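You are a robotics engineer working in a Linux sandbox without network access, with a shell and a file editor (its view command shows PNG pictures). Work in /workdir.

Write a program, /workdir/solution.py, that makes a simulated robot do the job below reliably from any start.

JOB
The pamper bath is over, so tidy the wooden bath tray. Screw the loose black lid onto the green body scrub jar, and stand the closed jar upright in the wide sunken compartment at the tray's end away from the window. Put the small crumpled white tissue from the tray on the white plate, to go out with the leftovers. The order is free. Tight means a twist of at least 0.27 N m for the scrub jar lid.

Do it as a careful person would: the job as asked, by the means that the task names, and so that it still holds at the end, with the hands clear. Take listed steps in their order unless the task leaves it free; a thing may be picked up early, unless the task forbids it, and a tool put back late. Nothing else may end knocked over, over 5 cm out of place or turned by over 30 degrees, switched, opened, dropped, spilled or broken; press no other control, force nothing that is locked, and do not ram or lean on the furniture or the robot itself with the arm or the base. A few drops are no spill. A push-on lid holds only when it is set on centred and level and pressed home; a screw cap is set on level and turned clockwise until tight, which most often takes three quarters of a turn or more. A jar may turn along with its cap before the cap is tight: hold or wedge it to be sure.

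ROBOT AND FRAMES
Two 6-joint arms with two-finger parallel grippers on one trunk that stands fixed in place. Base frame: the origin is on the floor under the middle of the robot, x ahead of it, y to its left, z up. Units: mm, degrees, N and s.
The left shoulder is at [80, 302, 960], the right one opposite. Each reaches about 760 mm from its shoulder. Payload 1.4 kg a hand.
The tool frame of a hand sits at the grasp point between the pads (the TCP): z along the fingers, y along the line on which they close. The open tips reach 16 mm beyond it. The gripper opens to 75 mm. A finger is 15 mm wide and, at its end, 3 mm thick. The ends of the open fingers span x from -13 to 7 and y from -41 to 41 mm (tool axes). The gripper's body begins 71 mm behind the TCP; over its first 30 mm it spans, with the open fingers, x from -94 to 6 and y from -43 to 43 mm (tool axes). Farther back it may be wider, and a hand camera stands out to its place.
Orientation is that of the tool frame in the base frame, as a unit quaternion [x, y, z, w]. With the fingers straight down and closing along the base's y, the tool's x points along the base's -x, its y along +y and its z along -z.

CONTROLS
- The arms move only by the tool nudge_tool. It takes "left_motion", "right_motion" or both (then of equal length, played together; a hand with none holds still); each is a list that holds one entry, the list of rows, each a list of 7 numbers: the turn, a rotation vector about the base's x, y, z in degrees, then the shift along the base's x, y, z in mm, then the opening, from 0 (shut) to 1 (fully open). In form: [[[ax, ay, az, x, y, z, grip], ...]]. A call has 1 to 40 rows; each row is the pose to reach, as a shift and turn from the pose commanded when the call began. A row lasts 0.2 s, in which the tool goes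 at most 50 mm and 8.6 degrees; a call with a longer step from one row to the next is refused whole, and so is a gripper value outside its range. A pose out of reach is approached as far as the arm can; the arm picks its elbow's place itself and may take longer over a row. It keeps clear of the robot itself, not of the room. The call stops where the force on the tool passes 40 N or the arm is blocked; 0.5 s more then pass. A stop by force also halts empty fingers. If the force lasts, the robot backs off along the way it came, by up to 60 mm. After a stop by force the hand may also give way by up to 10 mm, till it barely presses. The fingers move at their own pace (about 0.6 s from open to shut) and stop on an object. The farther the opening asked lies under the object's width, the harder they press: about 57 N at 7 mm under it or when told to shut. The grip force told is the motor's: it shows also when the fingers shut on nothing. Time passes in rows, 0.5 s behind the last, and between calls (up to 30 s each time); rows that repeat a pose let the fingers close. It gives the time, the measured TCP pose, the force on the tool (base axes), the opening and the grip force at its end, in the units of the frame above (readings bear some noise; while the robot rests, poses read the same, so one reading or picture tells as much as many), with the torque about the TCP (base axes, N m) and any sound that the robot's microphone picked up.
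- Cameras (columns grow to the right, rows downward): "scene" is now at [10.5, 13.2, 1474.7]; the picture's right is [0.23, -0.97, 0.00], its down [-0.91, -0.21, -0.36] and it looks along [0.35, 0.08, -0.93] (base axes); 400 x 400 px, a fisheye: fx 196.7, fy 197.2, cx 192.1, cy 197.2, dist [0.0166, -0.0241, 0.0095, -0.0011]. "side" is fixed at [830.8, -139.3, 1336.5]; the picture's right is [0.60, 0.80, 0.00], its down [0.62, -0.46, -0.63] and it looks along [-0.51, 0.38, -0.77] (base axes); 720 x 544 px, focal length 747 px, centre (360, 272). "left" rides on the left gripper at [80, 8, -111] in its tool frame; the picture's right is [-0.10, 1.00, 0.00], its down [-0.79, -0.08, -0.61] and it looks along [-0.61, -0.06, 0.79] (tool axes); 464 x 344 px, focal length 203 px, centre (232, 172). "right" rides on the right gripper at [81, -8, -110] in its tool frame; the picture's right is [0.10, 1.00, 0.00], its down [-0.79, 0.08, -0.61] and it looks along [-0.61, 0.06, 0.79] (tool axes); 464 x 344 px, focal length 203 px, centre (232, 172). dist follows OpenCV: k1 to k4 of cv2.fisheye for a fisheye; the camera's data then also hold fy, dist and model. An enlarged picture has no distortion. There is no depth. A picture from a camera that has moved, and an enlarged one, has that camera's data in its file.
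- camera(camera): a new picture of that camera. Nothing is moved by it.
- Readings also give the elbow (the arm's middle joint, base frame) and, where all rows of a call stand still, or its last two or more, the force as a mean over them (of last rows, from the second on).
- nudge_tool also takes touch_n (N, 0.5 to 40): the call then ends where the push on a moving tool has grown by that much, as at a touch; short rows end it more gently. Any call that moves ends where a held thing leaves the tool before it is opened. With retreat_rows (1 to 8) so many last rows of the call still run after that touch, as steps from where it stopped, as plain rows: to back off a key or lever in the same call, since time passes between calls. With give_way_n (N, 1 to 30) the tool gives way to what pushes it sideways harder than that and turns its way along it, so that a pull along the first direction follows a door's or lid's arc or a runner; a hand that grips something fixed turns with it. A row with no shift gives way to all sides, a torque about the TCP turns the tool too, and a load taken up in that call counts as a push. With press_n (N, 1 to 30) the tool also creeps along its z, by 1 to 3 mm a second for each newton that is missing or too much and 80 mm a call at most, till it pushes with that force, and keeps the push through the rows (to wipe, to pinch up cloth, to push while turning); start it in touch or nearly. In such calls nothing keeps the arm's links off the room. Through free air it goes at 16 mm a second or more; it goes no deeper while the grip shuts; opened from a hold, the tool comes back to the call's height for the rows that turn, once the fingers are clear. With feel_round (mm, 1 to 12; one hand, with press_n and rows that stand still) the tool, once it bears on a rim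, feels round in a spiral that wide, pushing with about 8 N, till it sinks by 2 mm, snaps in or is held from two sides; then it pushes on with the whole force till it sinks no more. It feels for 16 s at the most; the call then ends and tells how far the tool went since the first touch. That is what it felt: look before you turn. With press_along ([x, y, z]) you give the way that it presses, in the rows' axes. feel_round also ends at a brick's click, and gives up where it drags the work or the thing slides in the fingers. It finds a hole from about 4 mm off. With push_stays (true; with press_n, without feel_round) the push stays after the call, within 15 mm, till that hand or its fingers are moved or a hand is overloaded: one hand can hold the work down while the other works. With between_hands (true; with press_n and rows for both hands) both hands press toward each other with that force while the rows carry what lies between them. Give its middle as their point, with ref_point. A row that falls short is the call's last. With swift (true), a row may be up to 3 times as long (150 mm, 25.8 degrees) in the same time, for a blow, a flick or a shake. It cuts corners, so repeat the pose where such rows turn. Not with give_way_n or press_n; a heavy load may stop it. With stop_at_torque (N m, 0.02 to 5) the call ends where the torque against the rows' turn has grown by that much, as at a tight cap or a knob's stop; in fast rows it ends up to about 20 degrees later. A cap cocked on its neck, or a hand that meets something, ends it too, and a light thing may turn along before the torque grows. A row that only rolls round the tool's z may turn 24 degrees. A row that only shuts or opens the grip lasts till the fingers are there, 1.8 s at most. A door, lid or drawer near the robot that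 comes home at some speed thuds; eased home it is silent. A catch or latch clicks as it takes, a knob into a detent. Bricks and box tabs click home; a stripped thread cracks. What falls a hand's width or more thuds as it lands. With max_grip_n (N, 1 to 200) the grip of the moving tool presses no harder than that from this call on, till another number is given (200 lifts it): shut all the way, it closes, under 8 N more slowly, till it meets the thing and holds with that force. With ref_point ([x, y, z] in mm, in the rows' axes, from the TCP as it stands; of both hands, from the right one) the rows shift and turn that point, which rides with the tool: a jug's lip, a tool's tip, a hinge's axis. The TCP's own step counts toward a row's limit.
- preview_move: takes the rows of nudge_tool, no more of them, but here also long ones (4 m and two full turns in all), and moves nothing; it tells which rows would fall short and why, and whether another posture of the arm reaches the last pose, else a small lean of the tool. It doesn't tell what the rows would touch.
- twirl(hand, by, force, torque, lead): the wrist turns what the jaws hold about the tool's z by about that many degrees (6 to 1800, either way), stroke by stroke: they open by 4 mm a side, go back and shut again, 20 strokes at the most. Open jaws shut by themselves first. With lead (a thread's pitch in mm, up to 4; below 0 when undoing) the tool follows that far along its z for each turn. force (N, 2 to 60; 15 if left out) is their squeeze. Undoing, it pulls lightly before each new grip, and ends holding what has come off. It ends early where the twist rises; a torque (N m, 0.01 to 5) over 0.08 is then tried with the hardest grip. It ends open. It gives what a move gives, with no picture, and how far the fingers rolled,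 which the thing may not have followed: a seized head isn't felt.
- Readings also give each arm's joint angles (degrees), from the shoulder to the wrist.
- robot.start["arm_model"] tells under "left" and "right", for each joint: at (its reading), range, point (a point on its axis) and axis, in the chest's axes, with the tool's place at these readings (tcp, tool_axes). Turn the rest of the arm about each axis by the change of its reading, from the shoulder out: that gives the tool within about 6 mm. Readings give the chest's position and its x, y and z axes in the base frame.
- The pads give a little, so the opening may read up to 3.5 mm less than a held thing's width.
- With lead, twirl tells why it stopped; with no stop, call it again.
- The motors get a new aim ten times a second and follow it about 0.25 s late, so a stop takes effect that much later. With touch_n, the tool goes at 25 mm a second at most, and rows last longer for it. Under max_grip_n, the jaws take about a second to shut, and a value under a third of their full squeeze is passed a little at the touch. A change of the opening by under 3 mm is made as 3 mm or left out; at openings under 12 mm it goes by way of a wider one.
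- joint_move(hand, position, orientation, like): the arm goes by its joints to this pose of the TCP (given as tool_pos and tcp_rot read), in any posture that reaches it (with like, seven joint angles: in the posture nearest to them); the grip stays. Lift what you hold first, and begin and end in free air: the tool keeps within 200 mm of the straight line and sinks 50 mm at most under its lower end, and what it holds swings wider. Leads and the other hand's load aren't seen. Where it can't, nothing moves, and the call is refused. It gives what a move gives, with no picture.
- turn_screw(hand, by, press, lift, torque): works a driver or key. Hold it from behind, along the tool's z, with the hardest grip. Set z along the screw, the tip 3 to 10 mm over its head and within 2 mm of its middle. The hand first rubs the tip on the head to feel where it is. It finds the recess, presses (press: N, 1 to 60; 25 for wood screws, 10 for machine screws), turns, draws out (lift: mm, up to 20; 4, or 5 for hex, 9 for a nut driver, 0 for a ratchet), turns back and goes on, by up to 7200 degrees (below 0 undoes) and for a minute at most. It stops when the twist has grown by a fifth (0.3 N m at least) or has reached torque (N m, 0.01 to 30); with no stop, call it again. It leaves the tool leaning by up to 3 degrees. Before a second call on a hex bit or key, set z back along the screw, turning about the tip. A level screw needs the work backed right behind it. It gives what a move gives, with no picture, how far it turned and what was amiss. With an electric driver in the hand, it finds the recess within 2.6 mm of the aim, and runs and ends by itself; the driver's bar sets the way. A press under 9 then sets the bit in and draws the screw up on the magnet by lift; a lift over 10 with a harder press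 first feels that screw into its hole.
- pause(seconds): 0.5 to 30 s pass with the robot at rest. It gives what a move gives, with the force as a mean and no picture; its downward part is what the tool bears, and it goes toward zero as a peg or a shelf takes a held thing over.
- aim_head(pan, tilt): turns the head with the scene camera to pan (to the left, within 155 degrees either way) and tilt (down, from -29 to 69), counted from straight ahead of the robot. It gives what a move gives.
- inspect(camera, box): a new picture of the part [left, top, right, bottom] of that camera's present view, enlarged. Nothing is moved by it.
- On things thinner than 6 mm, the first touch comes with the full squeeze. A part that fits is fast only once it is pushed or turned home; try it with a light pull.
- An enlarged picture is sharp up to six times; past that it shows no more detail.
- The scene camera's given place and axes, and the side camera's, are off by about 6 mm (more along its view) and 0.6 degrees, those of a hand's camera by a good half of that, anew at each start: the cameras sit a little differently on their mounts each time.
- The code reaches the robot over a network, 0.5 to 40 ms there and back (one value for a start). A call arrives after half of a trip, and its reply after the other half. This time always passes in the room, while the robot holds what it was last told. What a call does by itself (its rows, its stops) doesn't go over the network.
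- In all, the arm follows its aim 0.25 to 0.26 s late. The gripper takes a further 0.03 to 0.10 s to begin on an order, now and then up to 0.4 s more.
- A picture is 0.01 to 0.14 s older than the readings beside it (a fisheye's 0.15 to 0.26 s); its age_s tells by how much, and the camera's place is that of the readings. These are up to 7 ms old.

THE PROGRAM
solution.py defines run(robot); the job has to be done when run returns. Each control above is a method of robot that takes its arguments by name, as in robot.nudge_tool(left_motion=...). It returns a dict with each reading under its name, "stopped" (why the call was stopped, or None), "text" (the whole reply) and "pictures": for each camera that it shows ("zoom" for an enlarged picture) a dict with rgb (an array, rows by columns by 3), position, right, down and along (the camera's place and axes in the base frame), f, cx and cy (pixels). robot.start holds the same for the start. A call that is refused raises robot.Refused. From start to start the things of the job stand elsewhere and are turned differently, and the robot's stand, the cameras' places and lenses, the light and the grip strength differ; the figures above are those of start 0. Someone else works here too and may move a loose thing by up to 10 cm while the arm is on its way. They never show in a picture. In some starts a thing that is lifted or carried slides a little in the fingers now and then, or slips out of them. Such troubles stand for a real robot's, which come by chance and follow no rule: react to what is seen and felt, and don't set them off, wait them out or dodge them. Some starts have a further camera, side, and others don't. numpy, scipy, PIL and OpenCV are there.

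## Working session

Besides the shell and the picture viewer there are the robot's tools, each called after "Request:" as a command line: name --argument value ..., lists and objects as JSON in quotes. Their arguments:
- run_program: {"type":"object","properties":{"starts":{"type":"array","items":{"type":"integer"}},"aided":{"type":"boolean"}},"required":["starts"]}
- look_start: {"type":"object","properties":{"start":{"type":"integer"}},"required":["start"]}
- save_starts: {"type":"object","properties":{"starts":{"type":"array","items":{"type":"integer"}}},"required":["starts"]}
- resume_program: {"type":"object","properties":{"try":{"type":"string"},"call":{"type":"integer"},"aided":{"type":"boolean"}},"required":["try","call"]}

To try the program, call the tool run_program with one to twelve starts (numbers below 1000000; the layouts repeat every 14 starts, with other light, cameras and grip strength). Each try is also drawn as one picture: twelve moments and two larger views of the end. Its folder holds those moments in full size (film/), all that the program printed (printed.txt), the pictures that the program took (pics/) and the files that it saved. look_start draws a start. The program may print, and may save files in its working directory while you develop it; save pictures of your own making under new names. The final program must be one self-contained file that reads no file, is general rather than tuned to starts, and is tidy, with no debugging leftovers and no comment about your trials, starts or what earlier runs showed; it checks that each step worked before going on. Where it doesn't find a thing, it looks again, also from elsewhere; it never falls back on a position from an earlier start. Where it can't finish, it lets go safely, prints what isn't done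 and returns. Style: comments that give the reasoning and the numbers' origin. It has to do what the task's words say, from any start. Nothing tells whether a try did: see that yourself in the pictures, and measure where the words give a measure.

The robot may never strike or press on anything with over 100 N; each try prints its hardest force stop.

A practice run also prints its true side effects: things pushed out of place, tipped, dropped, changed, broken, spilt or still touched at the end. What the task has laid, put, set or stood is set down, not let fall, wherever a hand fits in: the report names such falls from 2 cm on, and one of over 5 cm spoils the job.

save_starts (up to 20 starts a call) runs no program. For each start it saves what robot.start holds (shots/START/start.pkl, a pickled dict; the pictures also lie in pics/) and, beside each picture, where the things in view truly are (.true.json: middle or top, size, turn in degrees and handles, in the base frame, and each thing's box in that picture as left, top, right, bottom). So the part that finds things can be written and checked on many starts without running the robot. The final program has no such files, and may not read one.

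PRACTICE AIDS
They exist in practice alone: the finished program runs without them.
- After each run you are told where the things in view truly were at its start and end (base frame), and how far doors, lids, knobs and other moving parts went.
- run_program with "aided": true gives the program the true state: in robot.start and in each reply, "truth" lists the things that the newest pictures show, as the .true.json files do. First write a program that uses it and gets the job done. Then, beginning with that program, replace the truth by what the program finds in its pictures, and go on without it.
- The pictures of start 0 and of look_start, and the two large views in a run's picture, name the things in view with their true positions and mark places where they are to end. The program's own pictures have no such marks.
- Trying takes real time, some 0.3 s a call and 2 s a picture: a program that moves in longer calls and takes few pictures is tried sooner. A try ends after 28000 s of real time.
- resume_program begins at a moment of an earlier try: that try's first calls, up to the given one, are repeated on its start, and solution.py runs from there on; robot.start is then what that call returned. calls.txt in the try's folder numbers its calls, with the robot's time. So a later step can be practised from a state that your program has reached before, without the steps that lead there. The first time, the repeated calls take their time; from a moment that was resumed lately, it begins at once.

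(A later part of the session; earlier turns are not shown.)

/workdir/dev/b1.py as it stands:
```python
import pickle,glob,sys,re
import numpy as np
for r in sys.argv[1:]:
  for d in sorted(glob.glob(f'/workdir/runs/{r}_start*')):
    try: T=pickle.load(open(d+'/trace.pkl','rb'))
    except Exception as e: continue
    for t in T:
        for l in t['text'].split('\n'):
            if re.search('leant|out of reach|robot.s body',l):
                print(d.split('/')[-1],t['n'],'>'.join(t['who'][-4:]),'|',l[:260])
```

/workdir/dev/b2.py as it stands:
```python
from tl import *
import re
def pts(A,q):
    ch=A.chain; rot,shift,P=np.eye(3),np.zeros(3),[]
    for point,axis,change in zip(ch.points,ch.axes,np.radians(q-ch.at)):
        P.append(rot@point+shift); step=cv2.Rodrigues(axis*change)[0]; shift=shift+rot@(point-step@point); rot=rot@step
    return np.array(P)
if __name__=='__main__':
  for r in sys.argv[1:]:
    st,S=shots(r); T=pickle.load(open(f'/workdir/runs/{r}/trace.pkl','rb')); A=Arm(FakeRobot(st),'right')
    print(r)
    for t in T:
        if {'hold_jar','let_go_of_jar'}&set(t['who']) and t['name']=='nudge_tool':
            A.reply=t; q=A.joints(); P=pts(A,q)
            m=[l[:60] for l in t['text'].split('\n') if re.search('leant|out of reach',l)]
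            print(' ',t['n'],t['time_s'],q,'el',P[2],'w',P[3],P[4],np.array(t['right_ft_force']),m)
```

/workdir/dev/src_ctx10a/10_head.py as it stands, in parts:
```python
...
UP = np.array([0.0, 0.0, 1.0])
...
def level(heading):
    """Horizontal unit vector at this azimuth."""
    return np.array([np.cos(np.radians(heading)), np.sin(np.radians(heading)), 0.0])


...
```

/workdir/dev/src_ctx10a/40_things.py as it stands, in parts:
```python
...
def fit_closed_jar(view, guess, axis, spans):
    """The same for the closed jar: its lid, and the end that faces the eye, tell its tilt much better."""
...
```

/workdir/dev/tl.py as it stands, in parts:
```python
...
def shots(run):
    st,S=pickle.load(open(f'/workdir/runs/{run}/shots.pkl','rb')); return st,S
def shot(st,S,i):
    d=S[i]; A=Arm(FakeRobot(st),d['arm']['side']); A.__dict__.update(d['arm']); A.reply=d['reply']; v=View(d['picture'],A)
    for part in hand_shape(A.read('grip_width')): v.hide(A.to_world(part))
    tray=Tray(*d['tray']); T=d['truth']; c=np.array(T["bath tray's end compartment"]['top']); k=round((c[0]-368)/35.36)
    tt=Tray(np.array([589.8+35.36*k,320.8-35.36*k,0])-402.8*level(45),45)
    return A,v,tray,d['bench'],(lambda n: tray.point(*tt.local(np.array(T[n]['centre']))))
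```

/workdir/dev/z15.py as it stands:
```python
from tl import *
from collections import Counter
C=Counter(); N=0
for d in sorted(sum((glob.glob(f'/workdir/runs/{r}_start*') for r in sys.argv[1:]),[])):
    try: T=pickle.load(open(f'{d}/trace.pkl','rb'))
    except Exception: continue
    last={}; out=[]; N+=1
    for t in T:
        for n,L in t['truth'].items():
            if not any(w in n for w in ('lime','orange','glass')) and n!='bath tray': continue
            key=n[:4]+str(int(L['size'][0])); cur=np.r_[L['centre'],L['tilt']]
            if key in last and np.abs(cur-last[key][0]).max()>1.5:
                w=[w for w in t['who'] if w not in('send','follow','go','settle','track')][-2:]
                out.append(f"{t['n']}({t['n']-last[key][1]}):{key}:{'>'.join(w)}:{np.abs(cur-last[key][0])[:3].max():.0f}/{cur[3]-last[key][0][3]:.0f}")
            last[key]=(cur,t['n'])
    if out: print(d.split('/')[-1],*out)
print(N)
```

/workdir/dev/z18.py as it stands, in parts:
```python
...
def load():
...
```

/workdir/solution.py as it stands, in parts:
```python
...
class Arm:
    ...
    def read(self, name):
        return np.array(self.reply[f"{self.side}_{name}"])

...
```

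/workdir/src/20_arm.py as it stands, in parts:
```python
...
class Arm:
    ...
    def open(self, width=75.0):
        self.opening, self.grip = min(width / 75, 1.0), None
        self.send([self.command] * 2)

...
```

```bash
cd /workdir/dev; python3 b1.py 059 | cut -c1-250; grep -E "Trouble|Done|Not done|STOP|TEXT|CRASH|tight" ../runs/059_start*/printed.txt | cut -c1-200; python3 z15.py 059 2>&1 | tail -20; python3 b2.py 059_start23 059_start41 | cut -c1-200; cat ../runs/059_start18/printed.txt | cut -c1-220 | head -70
```

```text
../runs/059_start14/printed.txt:0.13 -0.05 h45 | 0.12 -0.09 h36 | 0.12 -0.05 h27 | 0.13 -0.09 h18 | 0.13 -0.07 h9 | 0.14 -0.09 h0 | 0.14 -0.02 h-9 | 0.19 -0.09 h-18 | 0.31 -0.13 h-27 | 0.39 -0.14 h-29
../runs/059_start14/printed.txt:Done: closing the scrub jar and standing it in the end compartment.
../runs/059_start14/printed.txt:Done: putting the tissue on the plate.
../runs/059_start18/printed.txt:0.15 -0.12 h45 | 0.12 0.04 h36 | 0.10 0.01 h26 | 0.12 -0.02 h17 | 0.11 -0.05 h7 | 0.20 -0.05 h-2 | 0.16 -0.07 h-13 | 0.27 -0.10 h-22 | 0.32 -0.15 h-25 | 0.33 -0.20 h-28
../runs/059_start18/printed.txt:Done: closing the scrub jar and standing it in the end compartment.
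../runs/059_start18/printed.txt:Done: putting the tissue on the plate.
../runs/059_start23/printed.txt:   STOP 25 work>stand_jar>swing_jar>settle>go>follow>track>send stopped in row 15 (left hand): the held thing left the tool; the commanded pose is now the
../runs/059_start23/printed.txt:Trouble: stopped in row 15 (left hand): the held thing left the tool; the commanded pose is now the measured one.
../runs/059_start23/printed.txt:0.15 -0.01 h45 | 0.15 -0.02 h37 | 0.15 -0.05 h28 | 0.10 -0.03 h19 | 0.14 -0.01 h10 | 0.13 -0.09 h1 | 0.28 -0.15 h-8 | 0.33 -0.12 h-10 | 0.42 -0.20 h-13 | 0.47 -0.29 h-1
../runs/059_start23/printed.txt:Done: closing the scrub jar and standing it in the end compartment.
../runs/059_start23/printed.txt:Done: putting the tissue on the plate.
../runs/059_start29/printed.txt:0.15 -0.07 h46 | 0.11 -0.07 h37 | 0.12 -0.04 h28 | 0.16 -0.05 h19 | 0.17 0.01 h9 | 0.18 -0.08 h-0 | 0.21 -0.08 h-10 | 0.40 -0.19 h-18 | 0.48 -0.30 h-21 | 0.49 -0.28 h-2
../runs/059_start29/printed.txt:Done: closing the scrub jar and standing it in the end compartment.
../runs/059_start29/printed.txt:Done: putting the tissue on the plate.
../runs/059_start38/printed.txt:0.13 -0.00 h46 | 0.11 -0.08 h37 | 0.15 -0.07 h28 | 0.13 -0.07 h18 | 0.14 -0.05 h9 | 0.14 0.02 h-1 | 0.13 -0.03 h-11 | 0.32 -0.06 h-19 | 0.34 -0.10 h-22 | 0.37 -0.12 h-2
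../runs/059_start38/printed.txt:Done: closing the scrub jar and standing it in the end compartment.
../runs/059_start38/printed.txt:Done: putting the tissue on the plate.
../runs/059_start41/printed.txt:0.13 -0.03 h46 | 0.12 0.01 h37 | 0.14 -0.00 h28 | 0.11 0.01 h19 | 0.18 0.00 h10 | 0.28 -0.14 h1 | 0.33 -0.16 h-2 | 0.40 -0.23 h-5 | 0.39 -0.27 h-8 | 0.45 -0.27 h-10 | 0
../runs/059_start41/printed.txt:Done: closing the scrub jar and standing it in the end compartment.
../runs/059_start41/printed.txt:Done: putting the tissue on the plate.
059_start14 133(1):oran54:take>grasp:2/-3
6
059_start23
  67 130.0 [ 29.5  62.8 135.6 -72.4  43.2 -27.1] el [ 281.9 -174.4 1080.4] w [ 264.2 -184.4  829. ] [ 336.5 -143.6  817.4] [ 1.1 -0.1  1.3] []
  68 132.0 [ 31.4  72.5 130.6 -80.5  46.2 -23.8] el [ 291.9 -158.2 1039.5] w [ 257.  -179.4  790.6] [ 328.4 -135.8  784.1] [ 0.2 -0.4  1.7] []
  70 135.5 [ 42.6  78.7 122.4 -83.9  66.7  -6.7] el [ 265.2 -110.9 1011.7] w [ 241.5 -132.7  761.5] [303.2 -75.9 762.8] [ 0.4 -0.5  1. ] []
  71 137.0 [ 42.9  77.9 122.1 -83.6  67.   -6.5] el [ 263.9 -110.6 1015.3] w [ 243.9 -129.1  764.5] [305.4 -72.1 767. ] [-0.1 -0.8 -2.5] []
  72 138.6 [ 42.5  78.5 122.6 -83.8  66.3  -6.7] el [ 265.6 -111.7 1012.4] w [ 241.8 -133.4  762.2] [303.7 -76.8 763.4] [0.8 0.7 1.8] []
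  74 141.8 [ 43.2  80.1 115.6 -83.7  67.1  -5.4] el [ 264.  -108.  1005.2] w [ 257.7 -113.9  753.1] [318.4 -56.8 762. ] [ 0.3 -1.1  2. ] []
  75 144.3 [ 44.8  80.7 110.4 -79.8  68.2  -4.6] el [ 259.1 -102.1 1002.4] w [267.5 -93.8 750.5] [326.6 -35.1 760.4] [ 0.1 -1.1  3. ] []
  76 146.0 [ 44.8  80.8 110.2 -79.8  68.2  -4.5] el [ 259.1 -102.1 1002.1] w [267.7 -93.5 750.1] [326.8 -34.9 760.2] [-0.9 -0.6  3.6] []
  77 146.9 [ 44.9  80.8 110.2 -79.9  68.3  -4.5] el [ 258.9 -101.9 1002. ] w [267.3 -93.5 750. ] [326.4 -34.7 760.2] [-0.3 -1.2  1.7] []
  94 174.6 [ 45.   80.9 109.9 -79.9  70.   -4.5] el [ 258.3 -101.2 1001.7] w [267.4 -92.  749.8] [326.2 -33.1 760.3] [-0.4 -0.5  2.4] []
  95 176.0 [ 45.1  81.  110.  -80.1  69.6  -4.5] el [ 258.2 -101.1 1001.4] w [266.9 -92.3 749.5] [325.7 -33.4 760. ] [-0.5  0.3  1.7] []
  96 179.2 [ 42.2  76.9 121.  -81.3  66.2  -7.2] el [ 265.4 -113.7 1019.7] w [ 252.  -125.8  768.1] [314.2 -69.5 770.4] [-0.8  1.5 -3.9] []
  97 181.2 [ 30.6  78.9 121.  -81.5  44.6 -18. ] el [ 300.3 -157.8 1010.5] w [ 277.1 -171.5  759.8] [ 349.3 -128.8  759.3] [-1.1  0.2  1.9] []
  98 182.9 [ 28.6  69.8 126.9 -76.2  41.1 -21.4] el [ 295.1 -171.5 1051. ] w [ 283.6 -177.8  799.1] [ 357.2 -137.6  795.5] [-0.9  1.1 -3.4] []
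059_start41
  71 131.3 [ 28.3  62.2 136.4 -72.5  42.2 -28.3] el [ 283.2 -179.8 1083.2] w [ 264.3 -189.9  831.9] [ 337.5 -150.6  820.1] [ 1.1 -0.1  1.2] []
  72 133.3 [ 30.2  71.7 131.5 -80.1  45.1 -24.6] el [ 293.9 -163.8 1043.1] w [ 258.2 -184.5  794.2] [ 330.5 -142.4  787. ] [ 1.1 -1.   2.8] []
  74 137.0 [ 45.5  71.6 127.6 -84.4  69.3  -8.1] el [ 249.7 -107.  1043.2] w [ 232.6 -124.4  792.2] [291.4 -64.6 796.9] [ 0.5 -1.2 -1.4] []
  76 140.4 [ 46.9  72.7 123.3 -83.7  70.4  -6.9] el [ 245.7 -101.2 1038.8] w [ 239.  -108.4  786.7] [296.  -47.4 795.1] [ 0.3 -1.7  4.8] []
  77 142.0 [ 47.   72.  123.3 -83.6  70.3  -6.8] el [ 244.8 -101.7 1041.6] w [ 240.  -106.8  789.5] [296.9 -45.9 798.6] [ 0.5 -1.1 -2.9] []
  78 143.6 [ 47.1  72.4 123.3 -84.1  70.3  -6.7] el [ 244.8 -100.8 1039.8] w [ 239.  -107.1  787.7] [295.7 -46.  797.1] [ 0.4 -0.7  3.3] []
  79 146.1 [ 47.9  75.3 118.3 -84.9  71.   -5.4] el [ 244.6  -95.7 1027.2] w [245.1 -95.1 775. ] [300.6 -33.7 788.7] [ 0.7 -1.1  2.5] []
  80 147.8 [ 48.   75.2 118.3 -84.8  71.2  -5.5] el [ 244.2  -95.4 1027.4] w [244.9 -94.6 775.1] [300.3 -33.1 788.8] [-0.1 -1.5  1.7] []
  81 148.8 [ 48.1  75.2 118.3 -84.8  71.5  -5.4] el [ 243.8  -95.1 1027.6] w [244.5 -94.3 775.4] [299.8 -32.7 789. ] [ 0.7 -1.   2.4] []
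  96 173.2 [ 48.1  75.4 118.1 -85.2  72.6  -5.7] el [ 243.8  -94.8 1026.8] w [244.7 -93.8 774.6] [299.9 -32.2 789. ] [-0.6  0.9  1.1] []
  97 174.2 [ 48.2  75.3 118.1 -85.1  72.4  -5.6] el [ 243.5  -94.7 1027.1] w [244.5 -93.5 774.9] [299.6 -31.9 789.1] [-1.5  0.4  1.7] []
  98 177.2 [ 45.9  70.9 128.3 -86.4  69.3  -8.1] el [ 247.7 -106.6 1046.4] w [ 231.1 -123.7  795.3] [289.2 -63.8 803.1] [-0.3  1.3 -2.2] []
  99 179.1 [ 32.8  77.6 128.7 -87.9  45.3 -15.5] el [ 293.5 -149.3 1016.6] w [ 247.2 -179.1  770.4] [ 317.7 -133.6  769.9] [-1.2 -0.2  1.9] []
  100 181.3 [ 30.7  67.6 134.7 -86.1  41.8 -18.6] el [ 287.  -164.9 1060.5] w [ 254.8 -184.1  811.1] [ 326.8 -141.2  813.8] [-1.   1.3 -3.9] []
/workdir/runs/059_start18
     find_lid [ 47.3 195.  602. ] 0.82
     find_tissue [-78.5 477.4 604. ] 0.82
  [0] c8 overlook L [  8.7 190.4 770.4] h-45 w75.0 | jar [-58.5 176.8 629. ] t0 lid [ 49.7 198.7 595. ] t0
     corr [-0.1 -0.6  2.4] [-3.7 -4.9  0.5] m0.95
  [1] c10 see_jar L [-67.3 178.7 717.3] h-45 w75.0 | jar [-58.5 176.8 629. ] t0 lid [ 49.7 198.7 595. ] t0
     corr [ 0.1  0.1 -0.3] [-2.  -1.5  1.2] m0.90
  [2] c11 see_jar L [-67.7 176.2 718.4] h-45 w75.0 | jar [-58.5 176.8 629. ] t0 lid [ 49.7 198.7 595. ] t0
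     find_jar [-57.4 172.8 586.8] [-0.6  1.7] 0.70
  [3] c14 take_jar L [-56.6 172.5 693.6] h-45 w75.0 | jar [-58.5 176.8 629. ] t0 lid [ 49.7 198.7 595. ] t0
     find_mouth [-58.1 173.2 670.5] 0.74
  [4] c20 lift_jar>see_held_jar L [-57.  172.6 686.5] h-45 w67.0 | jar [-59.2 176.1 640. ] t0 lid [ 49.7 198.7 595. ] t0
     fit_label dev [-0.4  0.1 -1.1] [0.1 0.5] 0.84
  [5] c22 stand_jar>swing_jar L [  0.2  87.4 686.8] h-45 w66.0 | jar [ -1.9  92.  640. ] t1 lid [ 49.7 198.7 595. ] t0
     corr [ 0.3 -0.5  0.3] [-1.2  0.5 -2.7] m0.94
  [6] c23 swing_jar>see_held_jar L [ -1.   87.  684.2] h-44 w66.0 | jar [ -1.9  92.  640. ] t1 lid [ 49.7 198.7 595. ] t0
     fit_label dev [ 0.3  0.3 -3.3] [-0.8  0.3] 0.77
  [7] c32 see_jar L [-11.   86.7 716. ] h-45 w75.0 | jar [ -1.9  90.5 611. ] t0 lid [ 49.7 198.7 595. ] t0
     corr [-0.4  0.1 -0.1] [ 0.2 -1.8 -0. ] m0.99
  [8] c33 see_jar L [ -9.7  85.5 716. ] h-45 w75.0 | jar [ -1.9  90.5 611. ] t0 lid [ 49.7 198.7 595. ] t0
     find_jar [ -0.9  86.  568.4] [-1.   1.5] 0.66
  [9] c36 take_lid L [ 19.2 193.9 673.9] h-45 w75.0 | jar [ -1.9  90.5 611. ] t0 lid [ 49.7 198.7 595. ] t0
     corr [-0.2  0.5 -0.2] [-0.4  2.4  0.1] m0.90
  [10] c37 take_lid>see_lid L [ 17.2 195.3 673.9] h-45 w75.0 | jar [ -1.9  90.5 611. ] t0 lid [ 49.7 198.7 595. ] t0
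     fit_lying_lid [ 48.  196.5 602.7] [-0.2  0.1] 0.88
  [11] c39 take_lid>see_lid L [ 21.3 196.6 627.6] h-45 w75.0 | jar [ -1.9  90.5 611. ] t0 lid [ 49.7 198.7 595. ] t0
     fit_lying_lid [ 47.8 195.7 601.2] [-0.5  0.1] 0.69
  [12] c44 take_lid>see_lid L [ 49.7 196.7 606.9] h-45 w73.6 | jar [ -1.9  90.5 611. ] t0 lid [ 53.2 200.9 595. ] t0
     fit_lying_lid [ 49.6 197.4 604.1] [ 0.6 -0.2] 0.51
  [13] c49 put_lid>see_held_lid L [ 39.8  84.6 688.8] h-45 w73.4 | jar [ -1.9  90.5 611. ] t0 lid [ 44.   88.4 678. ] t0
     fit_raised_lid dev [ 2.3  0.7 -1.3] [-0.1  0.4] 0.67
  [14] c50 put_lid L [ 39.8  84.6 688.8] h-45 w73.4 | jar [ -1.9  90.5 611. ] t0 lid [ 44.   88.4 678. ] t0
     corr [ 0.4 -0.2  0.3] [ 1.  -0.7  0.6] m0.87
     find_mouth [ -2.5  87.6 650.2] 0.71
  [15] c56 put_lid>see_held_lid L [  6.6  88.3 662.1] h-45 w73.4 | jar [ 10.8  90.5 611. ] t0 lid [ 10.8  90.5 651. ] t0
     fit_raised_lid dev [ 2.2  0.6 -1.2] [ 0.9 -0. ] 0.75
  [16] c62 lift_jar>see_held_jar L [  7.1  89.4 688.6] h-141 w73.4 | jar [  5.1  93.4 637. ] t1 lid [  5.1  93.4 674. ] t1
     fit_label dev [ 1.5 -4.9 -6.8] [-1.1  0.4] 0.71
  [17] c65 swing_jar L [-12.8  99.5 707.4] h54 w73.4 | jar [ -5.5  91.2 659. ] t19 lid [-11.1 102.6 694. ] t19
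     corr [ 0.1 -0.3 -0.3] [ 0.5 -0.3 -1.1] m1.00
  [18] c66 swing_jar>see_held_jar L [-12.3  99.7 706.3] h54 w73.4 | jar [ -5.5  91.2 659. ] t19 lid [-11.1 102.6 694. ] t19
     fit_label dev [ 1.2 -0.6  3.3] [-0.7 -0.1] 0.84
  [19] c69 hold_jar R [ 55.8  -4.5 644.3] h81 w75.0 | jar [ -6.2  92.  659. ] t19 lid [-11.8 103.3 694. ] t19
     fit_closed_jar dev [-10.5  13.    3.9] [ 4.8 -3. ] 0.58
     corr [-5.1 -1.   1. ] [ -0.3 -14.3   5.7] m0.00
  [20] c71 hold_jar R [ 21.6  21.  646. ] h68 w75.0 | jar [ -7.6  92.  659. ] t19 lid [-11.8 103.3 694. ] t19
     fit_closed_jar dev [1.1 5.1 5.3] [-0.2 -0.4] 0.34
     corr [-0.2  0.4 -0.1] [-4.3 -2.7 -4.9] m0.00
0.15 -0.12 h45 | 0.12 0.04 h36 | 0.10 0.01 h26 | 0.12 -0.02 h17 | 0.11 -0.05 h7 | 0.20 -0.05 h-2 | 0.16 -0.07 h-13 | 0.27 -0.10 h-22 | 0.32 -0.15 h-25 | 0.33 -0.20 h-28 | 0.36 -0.24 h-31 | 0.52 -0.27 h-34 | 0.48 -0.34 h-
  [21] c98 stand_jar>swing_jar L [ -5.   89.2 696.2] h-45 w73.4 | jar [ -2.6  92.7 649. ] t1 lid [ -3.3  92.  685. ] t1
     corr [-0.1  0.1  0.2] [-2.4  0.9 -0.6] m0.96
  [22] c99 swing_jar>see_held_jar L [ -7.3  88.2 695.5] h-45 w73.4 | jar [ -2.6  92.7 649. ] t1 lid [ -3.3  92.  685. ] t1
     fit_label dev [-0.7  1.4  4.4] [-0.6 -0.3] 0.84
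  [23] c108 see_jar L [-20.3  85.9 716.6] h-45 w75.0 | jar [-13.2  89.1 611. ] t0 lid [-13.2  89.1 647. ] t0
     corr [-0.5 -0.1  0.1] [2.6 0.2 0.2] m0.99
  [24] c109 see_jar L [-18.6  87.9 716.9] h-45 w75.0 | jar [-13.2  89.1 611. ] t0 lid [-13.2  89.1 647. ] t0
     find_jar [-14.6  86.6 570.2] [-0.3  0.3] 0.70
Done: closing the scrub jar and standing it in the end compartment.
     find_plate [ 18.1 351.8 604.8] 0.91
     find_lid [ 12.2 256.  602. ] 0.27
     find_tissue [-79.2 476.8 604. ] 0.81
  [25] c116 overlook L [ 10.3 192.2 769.8] h-45 w75.0 | jar [-13.2  89.1 611. ] t0 lid [-13.2  89.1 647. ] t0
     corr [-0.  -0.5  2.5] [-4.4 -4.9  0.3] m0.95
  [26] c118 overlook L [-43.7 320.2 768.6] h-45 w75.0 | jar [-13.2  89.1 611. ] t0 lid [-13.2  89.1 647. ] t0
     corr [ 0.1 -0.1 -0.3] [-2.7  0.5  1.4] m0.86
  [27] c120 take>hover L [-120.3  448.7  766.6] h-10 w54.0 | tis [-78.3 486.5 604. ] t0 plate [ 21.4 357.1 598. ] t0
     corr [-0.8  0.4 -0.7] [ 2.2  0.8 -0.9] m0.88
  [28] c121 take>hover L [-119.3  450.9  765.7] h-11 w54.0 | tis [-78.3 486.5 604. ] t0 plate [ 21.4 357.1 598. ] t0
     find_tissue [-79.  485.2 604. ] 0.74
     find_wrapper [-80.  433.6 599. ] 0.83
```

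```bash
cd /workdir/dev; cat > b5.py <<'E'
import glob,re,sys,collections,numpy as np
D=collections.defaultdict(list)
for r in sys.argv[1:]:
  for f in sorted(glob.glob(f'/workdir/runs/{r}_start*/printed.txt')):
    where='survey'; k=0
    for l in open(f):
        m=re.match(r'\s+\[(\d+)\] c\d+ (\S+)',l)
        if m: k=k+1 if m.group(2)==where else 0; where=m.group(2); idx=m.group(1); continue
        if l.startswith(('Done','Trouble')): where='survey'; k=0
        m=re.match(r'\s+(find_\w+|fit_\w+|tissue_on_plate|corr) .*?m?(-?[\d.]+)$',l.rstrip())
        if m and not (m.group(1)=='corr' and where=='hold_jar'): D[(where+(str(k) if where in('hold_jar','take>hover') else ''),m.group(1))].append((float(m.group(2)),f.split('/')[-2],idx if where!='survey' else ''))
for k,v in sorted(D.items()):
    v.sort(); print(k,len(v),'med %.2f'%v[len(v)//2][0],' '.join(f'{a:.2f}({b[:3]}_{b[9:]}#{c})' for a,b,c in v[:5]))
E
python3 b5.py 045 049 052 059
```

```text
('hold_jar0', 'fit_closed_jar') 13 med 0.60 0.52(059_41#19) 0.53(059_38#19) 0.54(052_39#19) 0.55(059_23#18) 0.58(059_18#19)
('hold_jar0', 'fit_hanging_jar') 15 med 0.57 0.41(049_31#32) 0.47(045_25#19) 0.49(045_24#19) 0.53(049_32#25) 0.55(045_26#19)
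('hold_jar1', 'fit_closed_jar') 13 med 0.45 0.34(059_18#20) 0.38(059_14#20) 0.39(052_41#24) 0.41(052_42#20) 0.42(059_41#20)
('hold_jar1', 'fit_hanging_jar') 15 med 0.49 0.39(045_15#20) 0.41(045_25#20) 0.42(049_29#29) 0.44(045_14#20) 0.45(049_28#29)
('lift_jar>see_held_jar', 'fit_label') 65 med 0.84 0.00(049_31#18) 0.68(045_25#16) 0.70(049_29#13) 0.70(052_38#4) 0.70(052_39#16)
('overlook', 'corr') 150 med 0.93 0.81(045_23#32) 0.81(049_29#41) 0.81(049_31#13) 0.81(059_38#32) 0.82(045_15#32)
('overlook', 'tissue_on_plate') 34 med 2.51 0.34(049_35#40) 0.36(049_35#48) 0.40(049_35#32) 0.40(049_35#36) 0.43(049_35#44)
('put', 'find_plate') 28 med 0.52 0.37(045_27#31) 0.39(059_41#31) 0.40(045_15#31) 0.42(045_14#31) 0.45(052_41#35)
('put_lid', 'corr') 29 med 0.93 0.87(059_18#14) 0.89(045_25#14) 0.90(045_15#14) 0.90(045_23#14) 0.90(049_28#23)
('put_lid', 'find_mouth') 29 med 0.75 0.70(045_27#14) 0.70(052_41#18) 0.71(049_28#23) 0.71(059_18#14) 0.73(052_44#14)
('put_lid>see_held_lid', 'fit_raised_lid') 58 med 0.77 0.58(045_14#13) 0.63(059_14#13) 0.64(049_29#22) 0.64(052_42#13) 0.65(045_25#13)
('see_jar', 'corr') 137 med 0.93 0.69(049_31#14) 0.84(049_33#40) 0.84(052_38#10) 0.85(049_33#22) 0.85(049_33#31)
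('see_jar', 'find_jar') 137 med 0.57 0.00(049_33#23) 0.00(049_33#25) 0.00(049_33#32) 0.00(049_33#34) 0.00(049_33#41)
('see_jar', 'find_mouth') 60 med 0.62 0.10(049_33#48) 0.12(049_33#57) 0.13(049_33#39) 0.15(045_17#24) 0.16(045_25#24)
('see_jar', 'fit_raised_lid') 22 med 0.56 0.16(049_33#57) 0.20(049_33#48) 0.25(049_33#39) 0.45(045_23#24) 0.46(049_31#15)
('stand_jar>swing_jar', 'corr') 43 med 0.94 0.86(045_15#5) 0.88(049_31#5) 0.89(045_25#5) 0.90(059_41#21) 0.91(045_27#5)
('survey', 'find_label') 115 med 0.41 0.13(049_29#) 0.26(045_14#) 0.29(052_38#) 0.29(052_38#) 0.30(052_38#)
('survey', 'find_lid') 86 med 0.62 0.15(049_33#) 0.21(049_30#) 0.21(052_43#) 0.21(059_23#) 0.21(059_29#)
('survey', 'find_plate') 56 med 0.92 0.85(049_28#) 0.85(049_28#) 0.86(049_28#) 0.90(052_41#) 0.90(059_41#)
('survey', 'find_tissue') 86 med 0.80 0.00(049_36#) 0.73(049_28#) 0.73(049_28#) 0.73(049_28#) 0.74(049_28#)
('swing_jar', 'corr') 28 med 0.98 0.93(049_35#17) 0.94(045_24#17) 0.95(059_23#16) 0.95(059_29#17) 0.97(045_26#17)
('swing_jar>see_held_jar', 'fit_label') 86 med 0.84 0.66(045_26#22) 0.70(045_27#22) 0.70(059_14#6) 0.71(049_32#42) 0.73(045_17#6)
('take>hover0', 'corr') 35 med 0.89 0.84(052_38#50) 0.85(049_33#64) 0.85(059_38#27) 0.86(045_27#27) 0.87(045_15#27)
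('take>hover1', 'find_tissue') 35 med 0.76 0.70(049_32#48) 0.71(059_38#28) 0.72(052_37#28) 0.73(049_30#35) 0.73(052_38#51)
('take>hover1', 'find_wrapper') 35 med 0.83 0.80(049_35#34) 0.80(049_35#42) 0.80(049_35#46) 0.80(049_35#50) 0.80(059_41#28)
('take>hover2', 'corr') 30 med 0.75 0.69(045_23#29) 0.69(045_25#29) 0.69(049_31#42) 0.71(059_18#29) 0.72(045_27#29)
('take>hover3', 'find_tissue') 30 med 0.70 0.63(049_30#37) 0.64(049_32#50) 0.67(049_29#39) 0.67(052_37#30) 0.68(045_17#30)
('take_jar', 'find_mouth') 35 med 0.73 0.24(049_28#14) 0.63(059_38#3) 0.64(049_31#3) 0.65(052_38#3) 0.66(045_17#3)
('take_lid', 'corr') 31 med 0.89 0.74(049_31#22) 0.83(045_23#9) 0.83(052_43#9) 0.84(059_14#9) 0.85(045_15#9)
('take_lid>see_lid', 'fit_lying_lid') 93 med 0.77 0.45(049_31#12) 0.47(052_41#16) 0.48(045_14#12) 0.48(049_29#21) 0.49(045_15#12)
('take_lid_on_jar', 'fit_raised_lid') 4 med 0.73 0.64(049_31#16) 0.70(049_32#20) 0.73(049_32#38) 0.84(049_32#31)
('take_lid_on_jar>see_held_lid', 'fit_raised_lid') 4 med 0.83 0.63(049_31#17) 0.81(049_32#32) 0.83(049_32#39) 0.88(049_32#21)
```

```bash
cd /workdir/dev; cat sv.py; cat z13.py | head -50; python3 sv.py 059_start18 2 19 20; cp ../v.png ../v2.png; python3 sv.py 059_start14 2 19 20; cd ..; python3 -c "
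import cv2,numpy as np
a=cv2.imread('v2.png');b=cv2.imread('v.png');cv2.imwrite('v.png',np.vstack([a,b]));print(a.shape)"
```

```text
from tl import *
# sv.py run cols i j k ... : shows shots with the tray outline
st,S=shots(sys.argv[1]); ims=[]
for i in map(int,sys.argv[3:]):
    A,v,tray,b,tru=shot(st,S,i); im=show(v); dots(im,v,tray.outline(v.eye)[0]); dots(im,v,b['plate']+ring(PLATE_RADIUS))
    im=cv2.resize(im,(464,344)); cv2.putText(im,f"{i} {S[i]['where']}",(3,12),0,.45,(0,255,255)); ims.append(im)
grid(ims,int(sys.argv[2]))
from tl import *
from multiprocessing import Pool
def side_outline(eye,bottom,axis,G):
    rb,hb,hl,hlid,ht=G
    front=eye-bottom-axis*((eye-bottom)@axis); limit=np.arccos(JAR_RADIUS/np.linalg.norm(front)); front/=np.linalg.norm(front)
    a=np.linspace(-limit,limit,20)[:,None]; sp=np.cos(a)*front+np.sin(a)*np.cross(axis,front)
    arc,on=JAR_RADIUS*sp[2:-2],np.cross(axis,sp[2:-2]); hs,up=np.linspace(22,52,12)[:,None]*axis,np.tile(axis,(12,1))
    d,da=disc(rb,hb*axis,axis,40)
    P,Ah=joined([(arc+hl*axis,on),(JAR_RADIUS*sp[-1]+hs,up),(JAR_RADIUS*sp[0]+hs,-up),(d,-da),(arc+hlid*axis,on)])
    return bottom+P,Ah
def fit_side(view,bot,ax,G,span):
    E=8*greenness(view)-view.blue
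    rough=find_label(view,bot,(span,)*3,ax)[0]+40*ax
    (mid,a),m=fit_round(view,E,lambda mid,t: side_outline(view.eye,mid-40*t,t,G),rough,ax,faint=0.2,rivals=3)
    return mid-40*a,a,m,E
def load(run):
    st,S=shots(run); out=[]
    for i in [i for i,s in enumerate(S) if s['where']=='hold_jar'][:2]:
        A,v,tray,b,tru=shot(st,S,i); c=tru('body scrub jar'); ax=tru('scrub jar lid')-c; ax/=np.linalg.norm(ax); out.append((A,v,tray,c-41*ax,ax))
    return out
def one(args):
    run,G=args; R=[]
    for A,v,tray,bot,ax in load(run):
        fb,fa,m,E=fit_side(v,bot,ax,G,30); P,Ah=side_outline(v.eye,fb,fa,G); f,l,s=v.edges(E,P,Ah,5,False); r=((f-v.project(P))*l).sum(1)*np.linalg.norm(P-v.eye,axis=1)/v.f
        sw=np.degrees(np.cross(fa,ax)); total=(turn(sw)*A.skew).as_rotvec(degrees=True)
        R.append(np.r_[total@level(158),total@level(68),m*100,[np.nanmedian(r[s_]) for s_ in (slice(0,16),slice(16,40),slice(40,80),slice(80,96))],tray.axes@(fb-bot)])
    return R
if __name__=='__main__':
    runs=[f'042_start{s}' for s in (10,12,13,14,15,16,17,18,19,20,21)]
    for G in eval(sys.argv[1]):
        with Pool(4) as p: R=np.array(p.map(one,[(r,G) for r in runs]))
        print(G,'pitch roll match | label sides bottom lid | dev'); print(np.median(R,0)); print(R.std(0))
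    if len(sys.argv)>2:
        print(R.reshape(len(R),-1)[:,[0,10,1,11,2,12]]); ims=[]
        for run in ('042_start20','042_start13'):
            for A,v,tray,bot,ax in load(run):
                fb,fa,m,E=fit_side(v,bot,ax,G,30); im=big(v,3,0.42); dots(im,v,side_outline(v.eye,fb,fa,G)[0],(0,0,255),3); ims.append(im[240:1020,380:1060])
        grid(ims,2)
(344, 928, 3)
```

View /workdir/v.png

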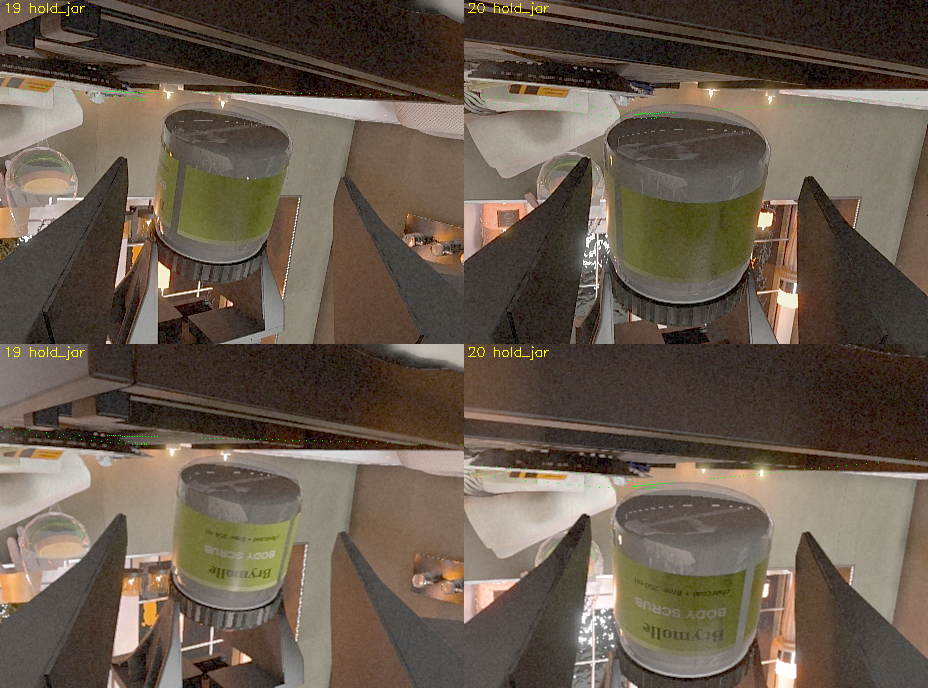

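```bash
cd /workdir/dev; cat > b6.py <<'E'
from tl import *
from multiprocessing import Pool
def one(run):
    st,S=shots(run); i=[i for i,s in enumerate(S) if s['where']=='hold_jar'][1]
    A,v,tray,b,tru=shot(st,S,i); c=tru('body scrub jar'); ax=tru('scrub jar lid')-c; ax/=np.linalg.norm(ax); bot=c-41*ax
    (p0,a0),m0=fit_closed_jar(v,bot,ax,(12,)*3); out=[f'{run} {m0:.2f} |']
    for d in (45*level(158),-45*level(158),40*UP,-40*UP,25*level(158),-25*level(158),25*UP,-25*UP):
        try:
            (p,a),m=fit_closed_jar(v,bot+d,ax,(12,)*3); out.append(f'{np.linalg.norm(p-p0):.0f}:{m:.2f}')
        except ValueError: out.append('x')
    return ' '.join(out)
if __name__=='__main__':
    with Pool(2) as p: print('\n'.join(p.map(one,[f'059_start{s}' for s in (14,18,23,29,38,41)])))
E
OMP_NUM_THREADS=1 python3 b6.py
```

```text
059_start14 0.37 | 35:0.24 36:0.29 37:0.39 49:0.34 4:0.42 6:0.40 0:0.39 29:0.34
059_start18 0.46 | 31:0.26 28:0.26 7:0.42 51:0.45 5:0.36 7:0.37 6:0.38 5:0.34
059_start23 0.54 | 55:0.17 37:0.25 19:0.44 52:0.25 27:0.27 0:0.54 0:0.54 31:0.28
059_start29 0.43 | 48:0.31 43:0.36 34:0.35 56:0.39 0:0.46 44:0.35 0:0.43 1:0.40
059_start38 0.54 | 41:0.15 20:0.24 2:0.44 58:0.40 3:0.50 25:0.24 0:0.54 58:0.39
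059_start41 0.41 | 44:0.23 62:0.30 4:0.41 47:0.33 0:0.42 20:0.27 0:0.41 44:0.31
```

```bash
cd /workdir/dev; cat > b7.py <<'E'
from tl import *
import glob
for r in sys.argv[1:]:
  for d in sorted(glob.glob(f'/workdir/runs/{r}_start*')):
    T=pickle.load(open(d+'/trace.pkl','rb'))
    H=[t for t in T if 'hold_jar' in t['who'] and t['name']=='nudge_tool']
    if len(H)<6: continue
    L=np.array([t['left_tool_pos'] for t in H]); F=np.array([t['left_ft_force'] for t in H])
    J=[t['truth'].get('body scrub jar') for t in H]
    ax=np.array([level(68),level(158),UP])
    mv=(L[-3:]-L[-4])@ax.T
    jj=[(np.array(j['centre'])-np.array(J[-4]['centre']))@ax.T if j and J[-4] else None for j in J[-3:]]
    print(d.split('/')[-1],'w',H[-1]['right_grip_width'],'left moved',mv[0],mv[2],'jar',jj[0],jj[2])
E
python3 b7.py 049 052 059
```

```text
049_start28 w 70.8 left moved [0.1 0.  0. ] [ 0.1 -0.1  0. ] jar [0.9 0.4 0. ] [0.9 0.4 0. ]
049_start29 w 70.8 left moved [0.  0.  0.1] [0.1 0.4 0.1] jar [0. 0. 0.] [0.9 0.4 0. ]
049_start30 w 72.2 left moved [0. 0. 0.] [0.2 0.3 0. ] jar [0. 0. 0.] [0. 0. 0.]
049_start31 w 71.0 left moved [ 0.  -0.1  0.1] [0.4 0.5 0. ] jar [0. 0. 0.] [0. 0. 0.]
049_start32 w 71.2 left moved [ 0.1 -0.1  0.4] [0.4 0.6 0.4] jar [0. 0. 0.] [0.6 1.3 0. ]
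049_start35 w 71.0 left moved [0.7 0.3 0.1] [ 0.6  1.4 -0.2] jar [0. 0. 0.] [0.6 1.3 0. ]
049_start36 w 71.6 left moved [0.1 0.1 0.2] [0.1 0.7 0.2] jar [0. 0. 0.] [-0.4  0.9  0. ]
052_start37 w 71.7 left moved [-0.  -0.2  0.2] [ 0.4 -0.3  0.1] jar [ 0.4 -0.9  0. ] [ 0.4 -0.9  0. ]
052_start39 w 71.0 left moved [0.1 0.  0.1] [ 0.1 -0.2  0.2] jar [0.9 0.4 0. ] [0. 0. 0.]
052_start40 w 71.0 left moved [-0.1 -0.2  0. ] [ 0.  -0.1  0. ] jar [0. 0. 0.] [0. 0. 0.]
052_start41 w 71.6 left moved [0.  0.  0.2] [ 0.1 -0.1  0.2] jar [0. 0. 0.] [0.9 0.4 0. ]
052_start42 w 71.0 left moved [0. 0. 0.] [-0.1  0.6  0.1] jar [0. 0. 0.] [0.9 0.4 0. ]
052_start43 w 71.4 left moved [-0.1  0.1  0. ] [-0.3  0.5  0.1] jar [0. 0. 0.] [0. 0. 0.]
052_start44 w 70.7 left moved [0.1 0.  0. ] [0.  0.4 0.1] jar [0. 0. 0.] [0. 0. 0.]
059_start14 w 72.0 left moved [0.2 0.1 0.1] [0.3 1.5 0.3] jar [ 0.4 -0.9  0. ] [0.6 1.3 0. ]
059_start18 w 72.2 left moved [ 0.1 -0.1  0.1] [ 0.5 -0.4  0.2] jar [0. 0. 0.] [ 0.4 -0.9  0. ]
059_start23 w 72.2 left moved [0.  0.  0.1] [ 0.3 -0.1  0. ] jar [ 1.3 -0.6  1. ] [ 1.3 -0.6  0. ]
059_start29 w 72.0 left moved [0.  0.  0.1] [0.2 0.4 0.2] jar [0. 0. 0.] [0. 0. 0.]
059_start38 w 71.7 left moved [ 0.1 -0.1  0.1] [ 0.  -0.5  0. ] jar [0. 0. 0.] [ 0.4 -0.9  0. ]
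059_start41 w 72.2 left moved [0.  0.  0.1] [0.1 0.  0.1] jar [0.9 0.4 0. ] [0.9 0.4 0. ]
```

```bash
cd /workdir/dev; sed -n 1,32p ../runs/059_start23/printed.txt | cut -c1-200; python3 - <<'E'
import pickle
T=pickle.load(open('/workdir/runs/059_start23/trace.pkl','rb'))
for t in T:
    if 20<=t['n']<=27: print(t['n'],t['name'],t['time_s'],t['left_tool_pos'],t['left_grip_width'],t['left_grip_force'],t['truth'].get('body scrub jar',{}).get('centre'),t['truth'].get('body scrub jar',{}).get('tilt'), t['stopped'])
print([t['text'] for t in T if t['n']==25][0][:900])
E
```

```text
/workdir/runs/059_start23
     find_lid [ 48. 196. 602.] 0.79
     find_tissue [-78.7 482.2 604. ] 0.79
  [0] c10 overlook L [  9.4 191.3 768.5] h-46 w75.0 | jar [-48.8 181.8 629. ] t0 lid [ 50.2 198.7 595. ] t0
     corr [ 2.2  2.  -0.7] [-7.6 -0.7 -0.2] m0.93
  [1] c12 see_jar L [-58.3 182.2 715.3] h-46 w75.0 | jar [-48.8 181.8 629. ] t0 lid [ 50.2 198.7 595. ] t0
     corr [-0.1  0.3 -0.3] [-0.8 -1.1  0.6] m0.89
  [2] c13 see_jar L [-58.1 180.8 715.9] h-46 w75.0 | jar [-48.8 181.8 629. ] t0 lid [ 50.2 198.7 595. ] t0
     find_jar [-46.5 179.  586.3] [-1.5  1.4] 0.72
  [3] c16 take_jar L [-47.3 179.3 694. ] h-46 w75.0 | jar [-48.8 181.8 629. ] t0 lid [ 50.2 198.7 595. ] t0
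     find_mouth [-49.7 180.7 671.2] 0.74
  [4] c24 lift_jar>see_held_jar L [-49.8 179.7 686.1] h-46 w67.4 | jar [-50.2 181.8 640. ] t0 lid [ 50.2 198.7 595. ] t0
     fit_label dev [ 0.5 -1.  -0.9] [-0.1  0.7] 0.86
   STOP 25 work>stand_jar>swing_jar>settle>go>follow>track>send stopped in row 15 (left hand): the held thing left the tool; the commanded pose is now the
Trouble: stopped in row 15 (left hand): the held thing left the tool; the commanded pose is now the measured one.
     find_plate [ 20.3 354.7 604.8] 0.91
     find_lid [ 47.8 196.8 602. ] 0.80
     find_tissue [-78.6 481.9 604. ] 0.79
  [5] c32 overlook L [  8.5 188.2 769.1] h-46 w74.8 | jar [ -2.8  89.1 611. ] t0 lid [ 50.2 198.7 595. ] t0
     corr [ 2.2  1.8 -0.7] [-8.6 -2.  -1. ] m0.95
  [6] c34 see_jar L [-10.9  91.3 715.3] h-46 w74.8 | jar [ -2.8  89.1 611. ] t0 lid [ 50.2 198.7 595. ] t0
     corr [ 0.5 -0.9  0.3] [ 0.5  2.9 -0.3] m0.92
  [7] c35 see_jar L [-12.6  93.7 715. ] h-45 w74.8 | jar [ -2.8  89.1 611. ] t0 lid [ 50.2 198.7 595. ] t0
     find_jar [  3.   83.  566.2] [-2.5  2.3] 0.69
  [8] c38 take_lid L [ 20.2 196.2 671.4] h-46 w74.8 | jar [ -2.8  89.1 611. ] t0 lid [ 50.2 198.7 595. ] t0
     corr [-1.   0.8 -0.5] [-3.3 -1.1 -1.4] m0.87
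  [9] c39 take_lid>see_lid L [ 18.7 193.1 670. ] h-47 w74.8 | jar [ -2.8  89.1 611. ] t0 lid [ 50.2 198.7 595. ] t0
     fit_lying_lid [ 46.  196.1 603.7] [-0.7  0.4] 0.72
  [10] c41 take_lid>see_lid L [ 17.7 196.3 628.5] h-46 w74.8 | jar [ -2.8  89.1 611. ] t0 lid [ 50.2 198.7 595. ] t0
     fit_lying_lid [ 44.8 196.5 601.9] [-1.   0.3] 0.73
  [11] c46 take_lid>see_lid L [ 46.4 196.3 606.7] h-46 w73.1 | jar [ -2.8  89.1 611. ] t0 lid [ 62.9 200.1 595. ] t0
     fit_lying_lid [ 58.  197.7 602.5] [-0.2  1.6] 0.51
20 nudge_tool 29.1 [397.5, 195.9, 673.7] 75.0 0.0 [399.0, 199.0, 629.0] 0 None
21 nudge_tool 30.9 [397.3, 195.8, 674.0] 68.1 7.1 [399.0, 200.0, 629.0] 0 None
22 nudge_tool 31.9 [397.4, 196.1, 674.2] 67.6 54.5 [399.0, 200.0, 629.0] 0 None
23 nudge_tool 33.8 [397.2, 195.9, 686.6] 67.4 54.6 [398.0, 200.0, 640.0] 0 None
25 nudge_tool 37.4 [370.7, 93.5, 689.6] 0.0 44.2 [366.0, 101.0, 611.0] 0 stopped in row 15 (left hand): the held thing left the tool; the commanded pose is now the measured one
26 nudge_tool 41.0 [360.2, 104.9, 747.6] 0.0 44.7 [366.0, 101.0, 611.0] 0 None
27 nudge_tool 42.5 [359.3, 106.2, 770.3] 0.0 43.9 [366.0, 101.0, 611.0] 0 None
time_s: 37.4
left_tool_pos: [370.7, 93.5, 689.6]
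left_tcp_rot: [0.377, 0.91, -0.065, 0.159]
left_ft_force: [0.0, 1.2, 1.1]
left_ft_torque: [0.04, 0.09, -0.08]
left_grip_width: 0.0
left_grip_force: 44.2
left_joint angles: [33.2, 44.6, 0.0, 118.5, -2.6, 86.1, -11.1]
left_elbow: [232.0, 187.0, 1148.0]
right_tool_pos: [330.1, -300.2, 850.8]
right_tcp_rot: [-0.174, 0.985, 0.0, 0.003]
right_ft_force: [1.6, 1.4, -0.2]
right_ft_torque: [-0.05, 0.02, -0.03]
right_grip_width: 75.0
right_grip_force: 0.2
right_joint angles: [2.7, 15.5, 0.0, 117.5, 46.7, 90.0, -17.3]
right_elbow: [150.0, -296.1, 1213.9]
left joints allow a turn about the tool's z of: [110.0, -130.0]
chest position: [-0.0, 0.2, 960.0]
chest axes: [[1.0, 0.0, 0.0], [0.0, 1.0, 0.0], [0.0, 0.0, 1.0]]
head pan, tilt: [21.9, 59.1]
stopped in row 15 (left hand): the held thing left the tool; the commanded pose is now the measured one
```

```bash
cd /workdir; ./build; python3 -m pyflakes solution.py 2>&1 | head; python3 - <<'E'
import re,ast,collections
s=open('solution.py').read(); t=ast.parse(s)
names=collections.Counter(re.findall(r'[A-Za-z_]\w*',re.sub(r'#.*|""".*?"""','',s)))
print('once:',[n for n,c in names.items() if c==1 and any(isinstance(x,(ast.FunctionDef,ast.ClassDef)) and x.name==n or isinstance(x,ast.Name) and x.id==n and isinstance(x.ctx,ast.Store) or isinstance(x,ast.Attribute) and x.attr==n and isinstance(x.ctx,ast.Store) or isinstance(x,ast.arg) and x.arg==n for x in ast.walk(t))])
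for f in ast.walk(t):
    if isinstance(f,ast.FunctionDef):
        st={x.id for x in ast.walk(f) if isinstance(x,ast.Name) and isinstance(x.ctx,ast.Store)}|{a.arg for a in f.args.args}
        ld={x.id for x in ast.walk(f) if isinstance(x,ast.Name) and isinstance(x.ctx,ast.Load)}
        u=st-ld-{'_','self'}
        if u: print(f.name,u)
L=[(len(l),i+1) for i,l in enumerate(s.split('\n'))]
print(collections.Counter(min(l//5*5,200) for l,_ in L if l>110)); print([i for l,i in L if l>120])
print([f.name for f in ast.walk(t) if isinstance(f,(ast.FunctionDef,ast.ClassDef)) and not ast.get_docstring(f)])
E
```

```text
1636 solution.py
python3.13: No module named pyflakes
once: ['run']
score {'step'}
Counter({115: 32, 110: 27, 120: 15, 125: 1})
[100, 353, 898, 969, 1163, 1181, 1307, 1382, 1442, 1527]
['azimuth', 'angle', 'at_height', 'drum', 'joined', 'find_plate', 'disc', 'sure', 'attempt', 'run', '__init__', 'clip', '__init__', 'read', 'position', 'orientation', 'heading', 'misreading', 'to_world', 'to_tool', 'joints', 'solve', 'open', 'back_off', '__init__', 'project', 'hide', '__init__', 'point', 'local', 'score', 'moved', 'outline', 'score', 'score', 'moved', 'outline', 'score', 'outline', 'outline', 'score', 'score', '__init__', 'park', 'head_view', 'spot_lid', 'spot_tissue', 'seen', '__init__', 'close_jar', 'slot', 'rim', 'jar_body', 'note_held', 'held_body', 'see_mouth', 'see_lid', 'take_lid_on_jar', 'lift_jar', '__init__', 'work', 'take', 'misses', 'costs', 'outline', 'fit', 'room']
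```

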